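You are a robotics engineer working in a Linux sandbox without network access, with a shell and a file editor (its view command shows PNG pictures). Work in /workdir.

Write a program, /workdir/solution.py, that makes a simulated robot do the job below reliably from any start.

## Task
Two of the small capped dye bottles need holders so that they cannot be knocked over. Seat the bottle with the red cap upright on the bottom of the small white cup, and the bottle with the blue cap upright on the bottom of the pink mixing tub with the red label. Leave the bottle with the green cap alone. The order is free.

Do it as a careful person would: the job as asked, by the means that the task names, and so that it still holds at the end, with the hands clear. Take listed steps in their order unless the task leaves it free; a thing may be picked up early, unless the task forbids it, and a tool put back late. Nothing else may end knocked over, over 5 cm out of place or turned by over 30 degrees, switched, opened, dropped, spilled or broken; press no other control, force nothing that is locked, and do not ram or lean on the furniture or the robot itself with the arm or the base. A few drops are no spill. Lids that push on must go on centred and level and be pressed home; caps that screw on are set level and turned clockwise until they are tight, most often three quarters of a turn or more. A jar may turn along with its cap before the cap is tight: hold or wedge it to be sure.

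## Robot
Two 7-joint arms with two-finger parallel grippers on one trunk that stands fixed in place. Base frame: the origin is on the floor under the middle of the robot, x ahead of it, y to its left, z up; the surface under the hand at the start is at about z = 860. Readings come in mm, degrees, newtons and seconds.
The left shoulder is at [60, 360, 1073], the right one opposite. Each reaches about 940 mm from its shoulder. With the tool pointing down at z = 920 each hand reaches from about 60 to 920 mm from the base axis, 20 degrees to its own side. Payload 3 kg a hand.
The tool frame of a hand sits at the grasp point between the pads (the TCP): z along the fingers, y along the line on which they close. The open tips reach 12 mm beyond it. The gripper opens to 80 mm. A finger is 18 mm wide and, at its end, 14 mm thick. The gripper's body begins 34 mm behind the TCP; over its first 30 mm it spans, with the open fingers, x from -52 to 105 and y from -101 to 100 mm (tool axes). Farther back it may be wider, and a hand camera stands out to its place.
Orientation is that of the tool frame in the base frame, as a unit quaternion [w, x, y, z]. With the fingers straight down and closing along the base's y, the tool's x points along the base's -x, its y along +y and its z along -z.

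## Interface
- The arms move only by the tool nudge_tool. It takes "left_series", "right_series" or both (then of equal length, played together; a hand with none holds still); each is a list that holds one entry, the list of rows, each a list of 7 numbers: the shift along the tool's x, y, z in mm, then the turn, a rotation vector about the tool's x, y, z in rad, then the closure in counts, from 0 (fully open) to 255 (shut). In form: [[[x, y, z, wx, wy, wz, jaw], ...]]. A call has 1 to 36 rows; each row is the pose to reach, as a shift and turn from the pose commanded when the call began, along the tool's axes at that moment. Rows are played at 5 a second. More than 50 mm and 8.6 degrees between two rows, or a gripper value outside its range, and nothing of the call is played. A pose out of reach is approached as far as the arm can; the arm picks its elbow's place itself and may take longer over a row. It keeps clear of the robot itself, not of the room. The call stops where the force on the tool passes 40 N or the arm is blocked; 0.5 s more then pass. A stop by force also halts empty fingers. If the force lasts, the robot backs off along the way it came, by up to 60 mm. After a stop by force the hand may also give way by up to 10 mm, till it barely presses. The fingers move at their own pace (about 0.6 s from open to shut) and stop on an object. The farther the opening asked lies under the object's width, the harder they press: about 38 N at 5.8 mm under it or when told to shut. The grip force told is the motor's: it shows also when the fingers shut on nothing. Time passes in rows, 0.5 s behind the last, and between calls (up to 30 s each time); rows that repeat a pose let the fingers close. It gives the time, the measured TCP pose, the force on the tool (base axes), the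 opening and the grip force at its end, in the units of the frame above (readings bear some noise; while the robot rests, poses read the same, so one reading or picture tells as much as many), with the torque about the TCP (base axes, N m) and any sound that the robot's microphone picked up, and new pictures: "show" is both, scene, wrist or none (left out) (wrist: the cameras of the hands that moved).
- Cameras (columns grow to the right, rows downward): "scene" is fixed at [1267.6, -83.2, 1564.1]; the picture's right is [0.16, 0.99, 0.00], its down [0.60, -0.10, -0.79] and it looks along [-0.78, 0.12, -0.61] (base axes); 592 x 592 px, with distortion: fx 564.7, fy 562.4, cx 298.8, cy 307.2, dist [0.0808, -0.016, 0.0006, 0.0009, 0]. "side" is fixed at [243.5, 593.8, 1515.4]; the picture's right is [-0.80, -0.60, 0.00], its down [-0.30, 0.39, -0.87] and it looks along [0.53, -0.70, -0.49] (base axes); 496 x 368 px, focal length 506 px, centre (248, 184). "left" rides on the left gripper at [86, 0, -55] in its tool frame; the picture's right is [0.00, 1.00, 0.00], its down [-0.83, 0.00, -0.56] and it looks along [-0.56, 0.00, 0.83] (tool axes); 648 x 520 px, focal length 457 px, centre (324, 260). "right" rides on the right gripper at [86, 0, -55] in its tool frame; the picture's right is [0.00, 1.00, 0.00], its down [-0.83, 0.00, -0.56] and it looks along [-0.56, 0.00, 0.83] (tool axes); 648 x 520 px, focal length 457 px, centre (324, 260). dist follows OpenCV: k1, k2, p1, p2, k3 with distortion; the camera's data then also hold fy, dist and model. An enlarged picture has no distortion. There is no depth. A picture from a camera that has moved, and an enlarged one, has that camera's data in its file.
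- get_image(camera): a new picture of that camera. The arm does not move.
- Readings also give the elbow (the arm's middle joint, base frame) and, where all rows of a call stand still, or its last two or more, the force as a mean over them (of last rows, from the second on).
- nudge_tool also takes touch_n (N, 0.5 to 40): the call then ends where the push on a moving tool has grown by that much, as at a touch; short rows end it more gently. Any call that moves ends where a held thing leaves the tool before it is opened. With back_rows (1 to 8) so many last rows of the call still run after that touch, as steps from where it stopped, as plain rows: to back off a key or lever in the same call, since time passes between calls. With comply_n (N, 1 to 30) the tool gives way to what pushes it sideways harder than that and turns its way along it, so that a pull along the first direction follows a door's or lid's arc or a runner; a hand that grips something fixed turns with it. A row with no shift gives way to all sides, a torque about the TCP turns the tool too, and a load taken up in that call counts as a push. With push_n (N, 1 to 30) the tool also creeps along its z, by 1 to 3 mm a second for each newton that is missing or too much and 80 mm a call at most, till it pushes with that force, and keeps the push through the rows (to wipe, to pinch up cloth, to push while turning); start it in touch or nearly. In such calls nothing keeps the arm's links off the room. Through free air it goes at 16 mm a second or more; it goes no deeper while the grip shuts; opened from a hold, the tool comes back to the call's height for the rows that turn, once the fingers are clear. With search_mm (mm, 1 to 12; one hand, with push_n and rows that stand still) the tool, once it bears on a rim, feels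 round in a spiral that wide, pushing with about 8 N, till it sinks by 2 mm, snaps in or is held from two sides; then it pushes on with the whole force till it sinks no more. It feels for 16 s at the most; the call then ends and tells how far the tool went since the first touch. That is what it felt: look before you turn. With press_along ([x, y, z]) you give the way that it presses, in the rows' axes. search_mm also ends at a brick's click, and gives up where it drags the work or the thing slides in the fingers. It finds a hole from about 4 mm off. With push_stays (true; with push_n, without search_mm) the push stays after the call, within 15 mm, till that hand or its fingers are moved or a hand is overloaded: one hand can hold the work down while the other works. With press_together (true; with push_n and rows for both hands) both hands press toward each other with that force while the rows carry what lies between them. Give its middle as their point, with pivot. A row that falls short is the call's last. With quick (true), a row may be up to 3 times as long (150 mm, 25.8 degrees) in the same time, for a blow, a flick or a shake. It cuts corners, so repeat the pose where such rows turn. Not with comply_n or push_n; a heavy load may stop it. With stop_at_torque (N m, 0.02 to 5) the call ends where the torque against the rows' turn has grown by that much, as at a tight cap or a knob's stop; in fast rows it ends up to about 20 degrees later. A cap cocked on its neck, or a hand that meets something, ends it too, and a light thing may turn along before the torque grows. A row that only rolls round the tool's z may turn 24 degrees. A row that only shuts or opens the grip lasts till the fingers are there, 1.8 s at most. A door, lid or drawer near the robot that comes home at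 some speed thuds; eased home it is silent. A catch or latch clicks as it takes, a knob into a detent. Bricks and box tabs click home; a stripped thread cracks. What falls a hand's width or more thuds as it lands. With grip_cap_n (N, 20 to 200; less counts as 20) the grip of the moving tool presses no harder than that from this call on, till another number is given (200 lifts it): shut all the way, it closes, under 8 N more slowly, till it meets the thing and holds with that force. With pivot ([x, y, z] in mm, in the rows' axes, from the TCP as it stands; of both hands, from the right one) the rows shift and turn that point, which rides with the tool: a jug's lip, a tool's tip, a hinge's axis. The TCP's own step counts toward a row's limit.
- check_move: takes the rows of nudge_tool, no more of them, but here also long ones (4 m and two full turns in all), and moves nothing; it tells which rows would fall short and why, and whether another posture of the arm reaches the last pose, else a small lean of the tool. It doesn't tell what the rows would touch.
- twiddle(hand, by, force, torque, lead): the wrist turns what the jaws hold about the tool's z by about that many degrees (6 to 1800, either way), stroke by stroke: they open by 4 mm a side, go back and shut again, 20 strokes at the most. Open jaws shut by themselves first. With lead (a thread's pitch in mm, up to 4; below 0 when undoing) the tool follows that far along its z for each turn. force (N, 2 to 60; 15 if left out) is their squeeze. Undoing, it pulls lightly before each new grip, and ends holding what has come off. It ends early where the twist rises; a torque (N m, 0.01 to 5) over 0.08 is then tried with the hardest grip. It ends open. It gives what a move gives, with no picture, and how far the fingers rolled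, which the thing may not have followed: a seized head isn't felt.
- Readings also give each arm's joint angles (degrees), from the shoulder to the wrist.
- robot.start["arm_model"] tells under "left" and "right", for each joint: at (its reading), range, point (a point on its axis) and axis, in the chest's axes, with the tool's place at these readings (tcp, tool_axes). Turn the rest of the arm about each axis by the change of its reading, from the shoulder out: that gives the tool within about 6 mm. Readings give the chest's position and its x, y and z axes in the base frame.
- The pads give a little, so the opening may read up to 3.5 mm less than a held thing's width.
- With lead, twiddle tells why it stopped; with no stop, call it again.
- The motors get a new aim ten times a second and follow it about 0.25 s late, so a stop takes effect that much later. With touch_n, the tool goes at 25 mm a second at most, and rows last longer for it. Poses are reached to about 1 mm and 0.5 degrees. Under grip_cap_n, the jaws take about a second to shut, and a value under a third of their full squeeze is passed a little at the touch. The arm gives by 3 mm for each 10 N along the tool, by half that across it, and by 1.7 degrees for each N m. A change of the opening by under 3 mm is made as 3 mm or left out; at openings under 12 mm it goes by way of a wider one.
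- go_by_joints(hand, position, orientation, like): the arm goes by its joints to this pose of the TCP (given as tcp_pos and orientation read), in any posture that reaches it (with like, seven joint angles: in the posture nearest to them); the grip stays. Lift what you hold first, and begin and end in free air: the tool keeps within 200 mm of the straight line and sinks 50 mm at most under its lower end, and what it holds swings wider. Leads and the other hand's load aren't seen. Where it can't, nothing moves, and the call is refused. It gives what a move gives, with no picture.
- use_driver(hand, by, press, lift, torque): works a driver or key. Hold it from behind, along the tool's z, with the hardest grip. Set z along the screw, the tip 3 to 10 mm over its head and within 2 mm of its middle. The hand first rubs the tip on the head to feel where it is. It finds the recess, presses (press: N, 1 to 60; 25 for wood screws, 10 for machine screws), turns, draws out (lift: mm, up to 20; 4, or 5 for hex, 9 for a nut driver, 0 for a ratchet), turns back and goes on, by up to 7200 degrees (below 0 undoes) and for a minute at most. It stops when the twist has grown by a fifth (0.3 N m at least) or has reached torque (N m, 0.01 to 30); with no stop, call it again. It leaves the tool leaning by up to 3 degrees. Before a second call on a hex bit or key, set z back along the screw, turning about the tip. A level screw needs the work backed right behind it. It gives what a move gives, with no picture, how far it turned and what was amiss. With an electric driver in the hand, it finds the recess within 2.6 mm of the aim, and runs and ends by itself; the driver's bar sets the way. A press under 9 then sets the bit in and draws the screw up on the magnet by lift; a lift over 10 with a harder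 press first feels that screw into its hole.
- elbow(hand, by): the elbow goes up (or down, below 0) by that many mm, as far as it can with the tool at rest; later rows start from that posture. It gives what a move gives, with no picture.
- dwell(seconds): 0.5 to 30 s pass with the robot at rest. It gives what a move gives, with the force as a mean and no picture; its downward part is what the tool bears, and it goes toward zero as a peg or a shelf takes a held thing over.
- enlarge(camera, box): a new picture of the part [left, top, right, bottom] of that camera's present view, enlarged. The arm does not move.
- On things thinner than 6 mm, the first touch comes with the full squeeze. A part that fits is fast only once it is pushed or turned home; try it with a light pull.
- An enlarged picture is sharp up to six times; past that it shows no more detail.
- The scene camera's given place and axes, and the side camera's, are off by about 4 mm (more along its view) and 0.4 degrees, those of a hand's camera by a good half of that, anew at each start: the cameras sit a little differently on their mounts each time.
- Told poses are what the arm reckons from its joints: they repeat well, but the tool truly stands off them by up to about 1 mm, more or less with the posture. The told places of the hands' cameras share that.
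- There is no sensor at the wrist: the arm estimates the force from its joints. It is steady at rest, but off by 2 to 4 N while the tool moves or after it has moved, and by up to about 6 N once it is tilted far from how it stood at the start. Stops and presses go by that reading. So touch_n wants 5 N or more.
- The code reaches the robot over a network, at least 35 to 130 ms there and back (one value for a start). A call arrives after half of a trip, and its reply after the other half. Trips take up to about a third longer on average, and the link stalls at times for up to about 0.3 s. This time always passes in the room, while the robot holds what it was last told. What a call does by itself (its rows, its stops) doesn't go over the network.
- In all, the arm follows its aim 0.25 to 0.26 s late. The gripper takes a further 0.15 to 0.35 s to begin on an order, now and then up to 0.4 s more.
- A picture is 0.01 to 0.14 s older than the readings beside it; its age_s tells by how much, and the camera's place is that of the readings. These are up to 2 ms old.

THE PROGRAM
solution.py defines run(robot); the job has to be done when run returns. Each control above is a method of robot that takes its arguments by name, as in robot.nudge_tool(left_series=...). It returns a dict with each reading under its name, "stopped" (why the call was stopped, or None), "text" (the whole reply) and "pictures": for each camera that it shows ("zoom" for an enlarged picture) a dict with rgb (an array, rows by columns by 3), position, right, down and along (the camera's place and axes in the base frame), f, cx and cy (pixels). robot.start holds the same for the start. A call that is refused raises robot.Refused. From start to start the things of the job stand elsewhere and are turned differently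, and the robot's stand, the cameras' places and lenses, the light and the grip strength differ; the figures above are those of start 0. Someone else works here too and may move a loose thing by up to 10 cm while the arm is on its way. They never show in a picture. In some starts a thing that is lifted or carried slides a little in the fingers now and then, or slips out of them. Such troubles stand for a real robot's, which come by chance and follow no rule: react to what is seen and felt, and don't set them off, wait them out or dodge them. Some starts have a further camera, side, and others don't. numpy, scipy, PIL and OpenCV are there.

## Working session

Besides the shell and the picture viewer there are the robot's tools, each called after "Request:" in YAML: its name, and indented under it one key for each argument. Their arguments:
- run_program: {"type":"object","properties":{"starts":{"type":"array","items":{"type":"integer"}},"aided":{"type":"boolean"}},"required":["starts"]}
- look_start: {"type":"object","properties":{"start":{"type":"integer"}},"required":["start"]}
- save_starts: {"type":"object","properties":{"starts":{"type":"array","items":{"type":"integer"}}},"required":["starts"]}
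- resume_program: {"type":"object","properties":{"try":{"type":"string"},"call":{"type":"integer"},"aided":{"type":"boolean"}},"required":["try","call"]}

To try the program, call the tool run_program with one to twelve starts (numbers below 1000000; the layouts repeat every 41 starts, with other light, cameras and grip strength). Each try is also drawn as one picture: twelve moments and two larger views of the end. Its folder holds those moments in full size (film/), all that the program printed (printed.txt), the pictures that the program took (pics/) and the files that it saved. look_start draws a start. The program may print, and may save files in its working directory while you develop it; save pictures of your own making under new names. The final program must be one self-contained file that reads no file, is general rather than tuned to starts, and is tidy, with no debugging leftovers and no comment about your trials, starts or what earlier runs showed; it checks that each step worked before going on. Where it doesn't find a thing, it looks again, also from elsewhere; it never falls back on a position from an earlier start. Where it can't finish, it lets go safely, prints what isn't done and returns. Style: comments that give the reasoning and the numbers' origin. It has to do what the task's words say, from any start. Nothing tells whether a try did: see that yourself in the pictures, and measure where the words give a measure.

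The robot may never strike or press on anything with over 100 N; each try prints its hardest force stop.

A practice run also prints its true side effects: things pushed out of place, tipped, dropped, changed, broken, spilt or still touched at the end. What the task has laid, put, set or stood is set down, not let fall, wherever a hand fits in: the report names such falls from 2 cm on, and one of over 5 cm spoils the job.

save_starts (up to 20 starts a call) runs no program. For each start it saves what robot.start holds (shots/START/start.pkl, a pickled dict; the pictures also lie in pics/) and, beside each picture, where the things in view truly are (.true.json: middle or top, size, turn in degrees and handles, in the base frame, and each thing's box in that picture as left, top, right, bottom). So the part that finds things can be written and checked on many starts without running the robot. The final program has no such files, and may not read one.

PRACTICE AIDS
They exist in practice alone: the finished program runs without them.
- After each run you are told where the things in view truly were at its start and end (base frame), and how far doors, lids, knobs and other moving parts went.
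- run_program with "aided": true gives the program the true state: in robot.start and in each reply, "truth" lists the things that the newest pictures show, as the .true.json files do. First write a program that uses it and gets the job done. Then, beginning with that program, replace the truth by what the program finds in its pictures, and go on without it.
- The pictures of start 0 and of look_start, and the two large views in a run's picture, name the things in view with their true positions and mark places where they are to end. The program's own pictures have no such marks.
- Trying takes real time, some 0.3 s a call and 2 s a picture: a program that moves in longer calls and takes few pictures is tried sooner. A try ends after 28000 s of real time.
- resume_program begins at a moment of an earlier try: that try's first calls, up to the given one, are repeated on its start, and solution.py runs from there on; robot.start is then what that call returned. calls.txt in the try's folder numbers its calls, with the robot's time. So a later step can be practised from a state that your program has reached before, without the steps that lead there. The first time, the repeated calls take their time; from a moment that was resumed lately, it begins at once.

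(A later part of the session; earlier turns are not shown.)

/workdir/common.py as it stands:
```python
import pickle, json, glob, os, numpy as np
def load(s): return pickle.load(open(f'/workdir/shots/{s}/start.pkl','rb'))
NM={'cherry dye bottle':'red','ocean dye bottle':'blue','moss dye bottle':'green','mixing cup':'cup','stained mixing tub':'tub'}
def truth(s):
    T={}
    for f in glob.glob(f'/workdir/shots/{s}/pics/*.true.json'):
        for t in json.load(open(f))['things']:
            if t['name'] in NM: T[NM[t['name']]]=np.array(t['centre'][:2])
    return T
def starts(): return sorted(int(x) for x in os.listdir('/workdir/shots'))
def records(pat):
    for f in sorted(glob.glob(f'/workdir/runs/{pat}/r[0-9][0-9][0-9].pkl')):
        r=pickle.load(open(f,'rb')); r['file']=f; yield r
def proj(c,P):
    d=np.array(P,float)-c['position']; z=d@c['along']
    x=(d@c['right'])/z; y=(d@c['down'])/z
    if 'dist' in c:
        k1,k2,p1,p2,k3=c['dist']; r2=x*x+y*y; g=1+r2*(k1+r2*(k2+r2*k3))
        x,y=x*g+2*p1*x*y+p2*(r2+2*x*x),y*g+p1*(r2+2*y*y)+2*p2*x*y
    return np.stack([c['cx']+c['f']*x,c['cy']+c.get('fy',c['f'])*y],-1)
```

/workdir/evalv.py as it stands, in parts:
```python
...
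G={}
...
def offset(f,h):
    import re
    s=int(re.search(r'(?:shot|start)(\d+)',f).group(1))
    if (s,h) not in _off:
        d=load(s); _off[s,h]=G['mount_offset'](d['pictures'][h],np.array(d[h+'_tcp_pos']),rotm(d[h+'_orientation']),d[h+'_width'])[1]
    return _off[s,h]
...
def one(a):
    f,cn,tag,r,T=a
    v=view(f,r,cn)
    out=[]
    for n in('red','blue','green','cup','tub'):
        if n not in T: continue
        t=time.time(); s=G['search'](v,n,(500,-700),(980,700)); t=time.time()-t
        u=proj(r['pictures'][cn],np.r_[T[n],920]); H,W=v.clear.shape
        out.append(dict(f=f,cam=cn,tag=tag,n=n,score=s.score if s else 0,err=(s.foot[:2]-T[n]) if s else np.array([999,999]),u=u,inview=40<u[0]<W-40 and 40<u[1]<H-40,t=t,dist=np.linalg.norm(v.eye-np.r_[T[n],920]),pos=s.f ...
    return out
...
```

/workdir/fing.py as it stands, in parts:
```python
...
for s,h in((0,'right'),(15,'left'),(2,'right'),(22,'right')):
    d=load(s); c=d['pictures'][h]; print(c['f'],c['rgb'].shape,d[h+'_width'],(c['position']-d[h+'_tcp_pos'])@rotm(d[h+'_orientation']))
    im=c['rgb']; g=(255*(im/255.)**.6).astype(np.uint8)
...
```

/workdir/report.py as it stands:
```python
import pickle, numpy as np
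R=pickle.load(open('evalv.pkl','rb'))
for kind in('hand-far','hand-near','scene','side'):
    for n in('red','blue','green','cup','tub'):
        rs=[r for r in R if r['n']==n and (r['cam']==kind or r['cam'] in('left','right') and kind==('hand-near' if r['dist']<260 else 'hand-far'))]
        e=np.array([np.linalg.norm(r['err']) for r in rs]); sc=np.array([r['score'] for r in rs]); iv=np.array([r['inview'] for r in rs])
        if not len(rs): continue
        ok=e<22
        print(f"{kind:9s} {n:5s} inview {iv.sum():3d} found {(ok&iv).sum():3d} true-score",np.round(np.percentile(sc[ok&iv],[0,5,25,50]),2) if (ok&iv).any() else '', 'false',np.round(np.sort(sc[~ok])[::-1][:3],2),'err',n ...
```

View /workdir/view/t.png

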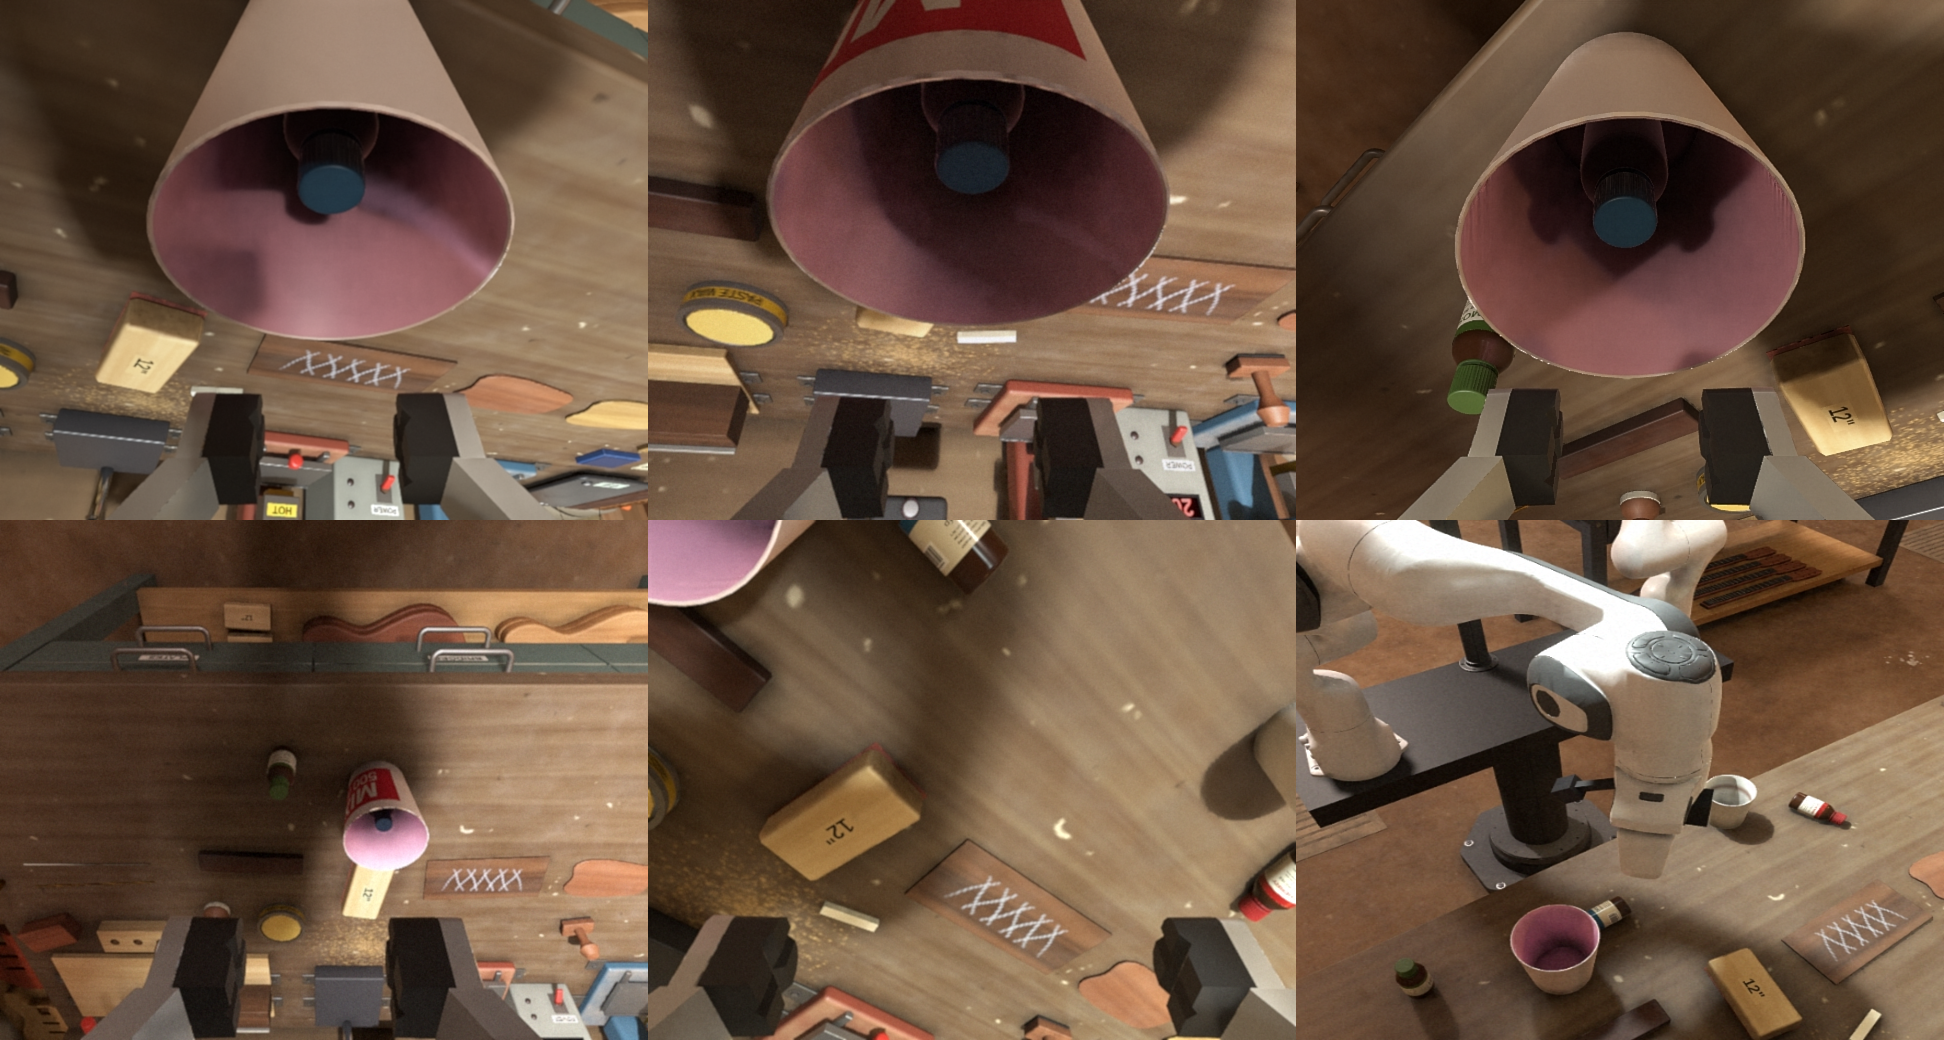

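```bash
cd /workdir && cp -r src src_old && cat > src/a_head.py <<'EOF'
"""Seat the red-capped dye bottle in the white cup and the blue-capped one in the pink tub.

The program looks, plans one move of a bottle, makes it and looks again, until each bottle is
seen upright in its holder. Usually one move does it. A bottle that no single grip can take to
its holder is first put on a free spot of the bench, and one that has fallen is stood up there.

Lengths are in mm and angles in degrees, in the base frame unless the tool frame is named.
"""
from collections import namedtuple
from itertools import product

import cv2
import numpy as np
from scipy.spatial.transform import Rotation

BENCH = 860.0                   # height of the bench top, from the robot's description
UP = np.array([0.0, 0.0, 1.0])
JOBS = {"red": "cup", "blue": "tub"}
BOTTLES = ("red", "blue", "green")

# Sizes of the things, measured in close pictures of the hand cameras.
BOTTLE_HEIGHT, BODY_RADIUS, CAP_RADIUS = 83.5, 16.5, 10.8
CAP_MIDDLE = 76.0               # height of the cap's middle over the bottle's foot
Holder = namedtuple("Holder", "height foot_radius rim_radius")
HOLDERS = {"cup": Holder(80.0, 30.5, 38.0), "tub": Holder(115.0, 39.5, 49.5)}
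HOLDER_FLOOR = 4.0              # a holder's inner floor lies this far over the bench
LYING = 94.0                    # tilt of a fallen bottle: its thinner cap end dips a little

# All things are round, so a place is the middle of the foot and the axis. A place that a
# bottle is to go to may lie in a holder.
Place = namedtuple("Place", "foot axis holder", defaults=(UP, None))


def ramp(value, low, high):
    """A soft threshold: 0 below low, 1 above high."""
    return np.clip((value - low) / (high - low), 0.0, 1.0)


def length(vectors):
    return np.linalg.norm(vectors, axis=-1)


def unit(vectors):
    return vectors / np.maximum(length(vectors), 1e-9)[..., None]


def direction(heading, tilt):
    """The unit vector that is tilted from the vertical toward a heading."""
    heading, tilt = np.broadcast_arrays(np.radians(heading), np.radians(tilt))
    return np.stack([np.cos(heading) * np.sin(tilt), np.sin(heading) * np.sin(tilt),
                     np.cos(tilt)], axis=-1)


def heading_of(vector):
    return np.degrees(np.arctan2(vector[1], vector[0]))


def grid(*axes):
    """All combinations of the given values, one in each row."""
    mesh = np.meshgrid(*axes, indexing="ij")
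    return np.stack(mesh, axis=-1).reshape(-1, len(axes)).astype(float)


def stands(place):
    return place.axis[2] > 0.99


def middle(place):
    return place.foot + BOTTLE_HEIGHT / 2 * place.axis


def resting(rows):
    """Feet and axes of things on the bench, for rows of (x, y, heading, tilt). (x, y) is under
    the cap, which is what a search finds first."""
    axes = direction(rows[:, 2], rows[:, 3])
    return np.column_stack([rows[:, :2] - CAP_MIDDLE * axes[:, :2],
                            BENCH + BODY_RADIUS * length(axes[:, :2])]), axes


EOF
cat > src/b_vision.py <<'EOF'
# ---------------------------------------------------------------------------------------------
# Seeing. A place is scored by projecting the thing's outline and coloured parts into a
# picture. The bench's height is known, so one picture is enough to place a thing on it.
# ---------------------------------------------------------------------------------------------

def marks(heights, radii, spreads, slope=0.0, upright=False, whole=False):
    """Sample points on a round thing, as rows of (height, radius, spread, slope, upright, whole).

    spread is the way round from the side that faces the camera: at 1 or -1 a point is on the
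    silhouette of a wall with that slope, or, on a whole ring, straight behind. An edge through
    the points runs round the thing, or up its wall if they are upright.
    """
    return np.array([(height, radius, spread, slope, upright, whole)
                     for height, radius in zip(*np.broadcast_arrays(heights, radii))
                     for spread in spreads], dtype=float)


FRONT, SIDES = np.linspace(-0.7, 0.7, 5), (-1, 1)
AROUND = np.linspace(-1, 1, 32, endpoint=False)


def bottle_model(colour):
    """Cues as (weight, kind, points). From the foot up: brown glass, a cream label from 12.5 mm,
    a band in the cap's colour from 41 to 47.5 mm, the glass shoulder, the cap."""
    return [
        (1.0, "edge", marks([BOTTLE_HEIGHT], CAP_RADIUS, AROUND[::2], whole=True)),
        (1.0, "edge", marks([70, 75, 80], CAP_RADIUS, SIDES, upright=True)),
        (1.0, "edge", marks([10, 20, 30, 40, 48], BODY_RADIUS, SIDES, upright=True)),
        (2.0, "edge", marks([0, 12.5, 41, 47.5], BODY_RADIUS, FRONT)),
        (2.0, colour, np.vstack([marks([71, 79], CAP_RADIUS, FRONT[1:4]),
                                 marks([BOTTLE_HEIGHT], 5, AROUND[::8], whole=True)])),
        (0.5, colour, marks([44], BODY_RADIUS, FRONT)),
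        (1.0, "glass", marks([7, 52], BODY_RADIUS, FRONT[1:4])),
        (1.0, "pale", marks([19, 33], BODY_RADIUS, FRONT)),
        (-1.0, colour, np.vstack([marks([72, 82], CAP_RADIUS + 5, SIDES),
                                  marks([19, 33], BODY_RADIUS, FRONT[1:4])])),
    ]


def cap_model(colour):
    """Cues for the cap's top alone: the rest of a bottle in a holder is hidden or in the dark."""
    top = [BOTTLE_HEIGHT]
    return [
        (1.0, "edge", marks(top, CAP_RADIUS, AROUND, whole=True)),
        (1.0, colour, marks(top, [3, 7], AROUND[::4], whole=True)),
        (-1.0, colour, marks(top, CAP_RADIUS + 5, (-1, -0.8, -0.6, 0.6, 0.8), whole=True)),
    ]


def holder_model(holder, colour):
    """Cues for the rim, the outline of the wall and the colour of the inside."""
    slope = (holder.rim_radius - holder.foot_radius) / holder.height

    def wall(shares, spreads, **more):
        heights = holder.height * np.array(shares)
        return marks(heights, holder.foot_radius + slope * heights, spreads, slope, **more)

    return [
        (4.0, "edge", wall([1.0], AROUND, whole=True)),
        (1.0, "edge", wall([0.2, 0.4, 0.6, 0.8], SIDES, upright=True)),
        (1.0, "edge", wall([0.0], np.linspace(-0.9, 0.9, 9))),
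        (2.0, colour, marks(holder.height, holder.rim_radius * np.array([0.4, 0.8]),
                            AROUND[::4], whole=True)),
    ]


MODELS = {name: bottle_model(name) for name in BOTTLES}
MODELS["cup"] = holder_model(HOLDERS["cup"], "white")
MODELS["tub"] = holder_model(HOLDERS["tub"], "pink")


class View:
    """One picture with its camera. blind holds the corners of near things that block the view."""

    def __init__(self, picture, offset=0.0, blind=()):
        self.camera = picture
        self.eye = np.asarray(picture["position"], dtype=float) + offset
        self.axes = np.column_stack([picture["right"], picture["down"], picture["along"]])
        self.clear = np.ones(picture["rgb"].shape[:2], np.uint8)
        for points in blind:
            outline = np.round(np.column_stack(self.project(points))).astype(np.int32)
            cv2.fillConvexPoly(self.clear, cv2.convexHull(outline), 0)
        self.levels = {}

    def project(self, points):
        local = (points - self.eye) @ self.axes
        depth = np.maximum(local[..., 2], 1.0)
        x, y = local[..., 0] / depth, local[..., 1] / depth
        if "dist" in self.camera:
            k1, k2, p1, p2, k3 = self.camera["dist"]
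            r2 = np.minimum(x * x + y * y, 2.0)     # the lens formula fails far off the picture
            gain = 1 + r2 * (k1 + r2 * (k2 + r2 * k3))
            x, y = (x * gain + 2 * p1 * x * y + p2 * (r2 + 2 * x * x),
                    y * gain + p1 * (r2 + 2 * y * y) + 2 * p2 * x * y)
        return (self.camera["cx"] + self.camera["f"] * x,
                self.camera["cy"] + self.camera.get("fy", self.camera["f"]) * y)

    def maps(self, shrink):
        """How much each pixel looks like each kind of cue, in the picture shrunk that often."""
        if shrink not in self.levels:
            rgb = cv2.resize(self.camera["rgb"].astype(np.float32), None, fx=1 / shrink,
                             fy=1 / shrink, interpolation=cv2.INTER_AREA)
            # In logarithms shade is an offset that drops out; the 8 calms the grain in the dark.
            log = np.log(cv2.GaussianBlur(rgb, (0, 0), 0.7) + 8)
            warm = log[..., 0] - log[..., 2]
            magenta = log[..., 0] + log[..., 2] - 2 * log[..., 1]
            # The limits lie between the (warm, magenta) values of the materials:
            # red (1.1, 1.0), blue (-0.7, -0.3), green (0.5, -0.8), pink (0.3, 0.4),
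            # brown glass (0.9, 0.1), bare bench (0.4, 0), label (0.2, 0), white cup (0.05, 0).
            plain = 1 - ramp(np.abs(magenta), 0.25, 0.5)
            maps = {"red": ramp(magenta, 0.3, 0.6) * ramp(warm, 0.4, 0.7),
                    "blue": ramp(-warm, 0.05, 0.25),
                    "green": ramp(-magenta, 0.3, 0.55) * ramp(warm, 0.1, 0.3),
                    "pink": ramp(magenta, 0.05, 0.2) * (1 - ramp(warm, 0.7, 1.0)),
                    "glass": plain * ramp(warm, 0.45, 0.75),
                    "pale": plain * (1 - ramp(np.abs(warm), 0.45, 0.75)),
                    "white": (1 - ramp(np.abs(magenta), 0.12, 0.25))
                    * (1 - ramp(np.abs(warm), 0.2, 0.6))}
            # An edge is kept as its doubled angle, so its sign doesn't matter and texture sums
            # to nothing. Steps well over 3 % a pixel count fully, grain hardly at all.
            smooth = cv2.GaussianBlur(log, (0, 0), 0.8)
            gx, gy = cv2.Sobel(smooth, -1, 1, 0) / 8, cv2.Sobel(smooth, -1, 0, 1) / 8
            xx, yy, xy = (gx * gx).mean(2), (gy * gy).mean(2), (gx * gy).mean(2)
            total = xx + yy + 0.03 ** 2
            maps["cos"], maps["sin"] = (yy - xx) / total, -2 * xy / total
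            self.levels[shrink] = maps
        return self.levels[shrink]

    def shrink_for(self, point, grain):
        """How often to shrink the picture so that a pixel spans about grain mm at the point."""
        pixel = max((point - self.eye) @ self.axes[:, 2], 50.0) / self.camera["f"]
        return float(2 ** (np.round(2 * np.log2(max(grain / pixel, 1.0))) / 2))

    def sample(self, kind, shrink, u, v):
        u, v = ((np.clip(a, -99, 9999) / shrink - 0.5).astype(np.float32) for a in (u, v))
        return cv2.remap(self.maps(shrink)[kind], u, v, cv2.INTER_LINEAR)

    def shows(self, u, v):
        u, v = (np.clip(a, -99, 9999).astype(np.float32) for a in (u, v))
        return cv2.remap(self.clear, u, v, cv2.INTER_NEAREST) > 0

    def edge_fit(self, points, along, shrink):
        """Near 1 where the picture has an edge through these points in these directions."""
        (u, v), (u2, v2) = self.project(points), self.project(points + along)
        doubled = 2 * np.arctan2(v2 - v, u2 - u)
        return (self.sample("cos", shrink, u, v) * np.cos(doubled)
                + self.sample("sin", shrink, u, v) * np.sin(doubled))

    def score(self, model, feet, axes, grain):
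        """From 0 to 1, how well the model fits the picture at each of these places."""
        if len(feet) > 4000:        # in parts, to bound the memory
            return np.concatenate([self.score(model, feet[k:k + 4000], axes[k:k + 4000], grain)
                                   for k in range(0, len(feet), 4000)])
        shrink = self.shrink_for(feet.mean(0), grain)
        feet, axes = feet[:, None], axes[:, None]
        eye_height = ((self.eye - feet) * axes).sum(-1)
        toward = self.eye - feet - eye_height[..., None] * axes
        eye_reach, toward = np.maximum(length(toward), 1e-3), unit(toward)
        across = np.cross(axes, toward)
        earned = seen = possible = 0.0
        for weight, kind, points in model:
            height, radius, spread, slope, upright, whole = points.T
            radius_at_eye = radius + slope * (eye_height - height)
            silhouette = np.arccos(np.clip(radius_at_eye / eye_reach, -1, 1))
            angle = (spread * np.where(whole, np.pi, silhouette))[..., None]
            outward = np.cos(angle) * toward + np.sin(angle) * across
            at = feet + height[:, None] * axes + radius[:, None] * outward
            u, v = self.project(at)
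            visible = self.shows(u, v) & ((whole > 0) | (silhouette > 0.3))
            if kind == "edge":
                along = np.where(upright[:, None], axes + slope[:, None] * outward,
                                 np.cross(axes, outward))
                fit = self.edge_fit(at, along, shrink)
            else:
                fit = self.sample(kind, shrink, u, v)
            earned = earned + weight * (fit * visible).mean(1)
            if weight > 0:
                seen, possible = seen + weight * visible.mean(1), possible + weight
        # Hidden parts don't count against a place, as long as a good half of the thing shows.
        return earned / np.maximum(seen, 0.6 * possible)


def climb(score, start, steps):
    """Improve a row of parameters by trying its neighbours, with ever shorter steps in ever
    finer pictures. Gives the score and the row."""
    moves = grid(*[(0, -step, step) if step else (0,) for step in steps])
    best, value = np.array(start, dtype=float), -1.0
    for size, grain in ((1.0, 2.0), (0.5, 1.2), (0.25, 0.8), (0.125, 0.8)):
        for _ in range(4):
            scores = score(best + size * moves, grain)
            best, value = best + size * moves[scores.argmax()], scores.max()
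            if scores.argmax() == 0:
                break
    return value, best


def search(view, name, low, high):
    """The score and the best place for a thing between two corners of the bench."""
    def score(rows, grain):
        return view.score(MODELS[name], *resting(rows), grain)

    spots = np.stack(np.meshgrid(*map(np.arange, low, high, (4.0, 4.0))), axis=-1)
    best = (0.0, None)
    for tilt in (0,) if name in HOLDERS else (0, LYING):
        # Only spots whose rim is in the picture, or whose cap has the colour, are worth scoring.
        height = HOLDERS[name].height if name in HOLDERS else CAP_RADIUS if tilt else CAP_MIDDLE
        u, v = view.project(np.insert(spots, 2, BENCH + height, axis=-1))
        if name in HOLDERS:
            worth = (0 < u) & (u < view.clear.shape[1]) & (0 < v) & (v < view.clear.shape[0])
        else:
            worth = view.sample(name, 1.0, u, v) > 0.4
        if not worth.any():
            continue
        headings = range(0, 360, 12) if tilt else [0]
        rows = np.array([(*spot, heading, tilt) for spot in spots[worth] for heading in headings])
        scores = score(rows, 2.5)
        for _ in range(3):          # the coarse winner isn't always the fine one
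            first = rows[scores.argmax()]
            value, row = climb(score, first, (3, 3, 6 if tilt else 0, 0))
            if value > best[0]:
                best = (value, Place(*(part[0] for part in resting(row[None]))))
            scores[length(rows[:, :2] - first[:2]) < 12] = -1
    return best


def cap_in(view, bottle, holder_place):
    """The score of the bottle's cap at its seated height, and how far off the holder's axis."""
    model = cap_model(bottle)

    def score(shifts, grain):
        feet = holder_place.foot + np.insert(shifts, 2, HOLDER_FLOOR, axis=1)
        return view.score(model, feet, np.tile(UP, (len(feet), 1)), grain)

    shifts = grid(*2 * [np.arange(-44, 45, 2)])
    value, shift = climb(score, shifts[score(shifts, 1.5).argmax()], (1.5, 1.5))
    return value, length(shift)


def mount_offset(picture, tcp, axes, opening):
    """How far a hand's camera truly sits from its told place, in the tool frame.

    The fingers are always in its picture, at a known place. The seams between their black pads
    and their white backs stand out in any light, so the offset is the one that lines them up.
    """
    points, along = [], []
    for side, share in product(SIDES, np.linspace(0.1, 0.9, 6)):
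        # The seam along the finger, the one across it and the tip's edge, from the pad's face.
        for x, out, z in ((9, 9.9, 13 * share - 4.5), (9 - 17 * share, 9, -4.5),
                          (8.4, 2 + 10 * share, 11)):
            points.append((x, side * (opening / 2 + out), z))
        along += [(0, 0, 1), (1, 0, 0), (0, 1, 0)]
    points, along = tcp + np.array(points) @ axes.T, np.array(along) @ axes.T
    view = View(picture)

    def score(offsets, grain):
        return view.edge_fit(points - (offsets @ axes.T)[:, None], along,
                             view.shrink_for(tcp, grain / 3)).mean(1)

    offsets = grid(*3 * [np.arange(-10, 11)])
    value, offset = climb(score, offsets[score(offsets, 2.0).argmax()], (1, 1, 1))
    return offset if value > 0.6 else np.zeros(3)


EOF
python3 - <<'EOF'
s=open('evalv.py').read()
s=s.replace("d[h+'_width'])[1]","d[h+'_width'])")
s=s.replace("t=time.time(); s=G['search'](v,n,(500,-700),(980,700));","t=time.time(); sc,s=G['search'](v,n,(450,-750),(1050,750));")
s=s.replace("score=s.score if s else 0","score=sc,lying=s is not None and s.axis[2]<.5")
s=s.replace("        if n not in T: continue\n","        if n not in T and n!='green': continue\n        if n not in T:\n            sc,s=G['search'](v,n,(450,-750),(1050,750)); out.append(dict(f=f,cam=cn,tag=tag,n='green?',score=sc,pos=s and s.foot,R=None)); continue\n")
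open('evalv.py','w').write(s)
EOF
cat > evalo.py <<'EOF'
from evalv import *
S={}
for r in records('00[567]_*'):
    f=r['file'][14:-4]
    if r['tag'] in('end','off','survey','hover'):
        for b,h in(('red','cup'),('blue','tub')):
            t=r['all'][b]; c=np.array(r['all'][h]['centre']); inn=t['foot_top_z'][0] in(863,864,865)
            for cn in r['pictures']:
                v=view(f,r,cn); sc,p=G['search'](v,h,c[:2]-30,c[:2]+30)
                if sc<.62: continue
                s,d=G['cap_in'](v,b,p)
                S.setdefault((b,inn,'hand '+r['tag'] if cn in('left','right') and inn else 'hand' if cn in('left','right') else 'fixed'),[]).append((s,d))
for k in sorted(S):
    a=np.array(S[k]); print(k,len(a),np.percentile(a[:,0],[0,10,50,90,100]).round(2),np.percentile(a[:,1],[0,50,100]).round(1))
EOF
python3 evalo.py; time python3 evalv.py; python3 report.py; python3 - <<'EOF'
import pickle, numpy as np
R=pickle.load(open('/workdir/evalv.pkl','rb'))
D={}
for r in R:
    if r['n'] in('green','green?') and r['tag']=='survey': D.setdefault(r['f'],[]).append((r['cam'][:2],round(r['score'],2)))
print({k[4:-5]:max(v,key=lambda x:x[1]) for k,v in D.items()})
EOF
```

```text
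('blue', False, 'fixed') 54 [0.13 0.17 0.21 0.26 0.28] [13.  26.8 54.4]
('blue', False, 'hand') 25 [0.12 0.16 0.2  0.24 0.29] [ 8.  23.6 55.1]
('blue', True, 'fixed') 16 [0.59 0.81 0.95 0.98 0.99] [0.6 1.8 5.1]
('blue', True, 'hand end') 18 [0.8  0.84 0.89 0.93 0.97] [0.6 1.8 4.6]
('blue', True, 'hand off') 16 [0.9  0.92 0.94 0.97 0.98] [0.3 1.2 2.9]
('red', False, 'fixed') 39 [0.17 0.19 0.25 0.33 0.41] [ 8.9 28.5 38.9]
('red', False, 'hand') 30 [0.16 0.18 0.22 0.33 0.35] [ 8.4 30.6 62.1]
('red', True, 'fixed') 30 [0.49 0.49 0.78 0.95 0.97] [ 0.6  2.1 21.5]
('red', True, 'hand end') 21 [0.38 0.84 0.88 0.91 0.92] [ 0.7  1.5 34.9]
('red', True, 'hand off') 16 [0.88 0.92 0.94 0.95 0.95] [0.4 1.3 6.5]
hand-far  red   inview  63 found  62 true-score [0.71 0.75 0.84 0.87] false [0.52 0.51 0.5 ] err [1.8 3.5 7.2] t 0.19
hand-far  blue  inview  64 found  60 true-score [0.53 0.79 0.84 0.87] false [0.56 0.5  0.47] err [2.1 4.9 6.6] t 0.10
hand-far  green inview  31 found  31 true-score [0.49 0.75 0.79 0.84] false [0.46 0.44 0.44] err [1.5 3.5 4.4] t 0.07
hand-far  cup   inview  56 found  55 true-score [0.39 0.73 0.88 0.91] false [0.61 0.58 0.53] err [1.6 3.8 6.6] t 0.26
hand-far  tub   inview  55 found  54 true-score [0.42 0.6  0.82 0.9 ] false [0.35 0.35 0.34] err [1.6 3.2 4.6] t 0.23
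hand-near red   inview  20 found  20 true-score [0.82 0.83 0.85 0.87] false [] err [0.6 1.4 2.4] t 0.18
hand-near blue  inview  26 found  25 true-score [0.79 0.84 0.87 0.91] false [0.43 0.27 0.26] err [0.9 1.7 2.4] t 0.14
hand-near green inview   2 found   2 true-score [0.87 0.87 0.88 0.89] false [0.33 0.33 0.32] err [1.6 1.8 1.8] t 0.11
hand-near cup   inview  19 found  19 true-score [0.72 0.83 0.89 0.92] false [0.48 0.41 0.37] err [0.7 1.2 1.4] t 0.10
hand-near tub   inview  16 found  16 true-score [0.45 0.59 0.88 0.91] false [0.3  0.26 0.25] err [0.7 1.7 2. ] t 0.07
scene     red   inview  48 found  42 true-score [0.47 0.58 0.64 0.71] false [0.52 0.51 0.5 ] err [ 7.  12.8 19.7] t 0.29
scene     blue  inview  48 found  48 true-score [0.65 0.67 0.7  0.74] false [] err [ 6.8 11.2 14.5] t 0.12
scene     green inview  17 found  17 true-score [0.62 0.62 0.65 0.71] false [0.29 0.   0.  ] err [ 6.5 13.9 13.9] t 0.10
scene     cup   inview  48 found  48 true-score [0.6  0.68 0.77 0.82] false [] err [ 7.  11.  18.1] t 0.46
scene     tub   inview  48 found  48 true-score [0.78 0.81 0.87 0.89] false [] err [ 6.1 11.4 15.4] t 0.46
side      red   inview  30 found  27 true-score [0.59 0.6  0.64 0.68] false [0.55 0.51 0.49] err [3.3 7.  9.2] t 0.21
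side      blue  inview  30 found  30 true-score [0.55 0.63 0.68 0.7 ] false [] err [4.2 7.5 9.9] t 0.09
side      green inview  12 found  12 true-score [0.46 0.47 0.54 0.62] false [0.33 0.32 0.  ] err [ 5.5  9.6 15.6] t 0.11
side      cup   inview  26 found  26 true-score [0.64 0.66 0.75 0.79] false [] err [ 3.4  6.8 13.2] t 0.54
side      tub   inview  30 found  30 true-score [0.78 0.79 0.84 0.87] false [] err [3.6 8.  9.6] t 0.54
{'start0': ('sc', np.float64(0.79)), 'start1': ('sc', np.float64(0.8)), 'start2': ('ri', np.float64(0.81)), 'start3': ('ri', np.float64(0.85)), 'start5': ('ri', np.float64(0.77)), 'start9': ('ri', np.float64(0.78)), 'start10': ('ri', np.float64(0.78)), 'start11': ('ri', np.float64(0.79)), 'start12': ('ri', np.float64(0.78)), 'start13': ('ri', np.float64(0.84)), 'start14': ('ri', np.float64(0.77)), 'start15': ('ri', np.float64(0.8)), 'start16': ('ri', np.float64(0.76)), 'start17': ('ri', np.float64(0.78)), 'start4': ('ri', np.float64(0.82)), 'start6': ('ri', np.float64(0.86)), 'start7': ('ri', np.float64(0.79)), 'start8': ('ri', np.float64(0.86))}
real	2m2.216s
user	3m58.025s
sys	0m1.632s
```

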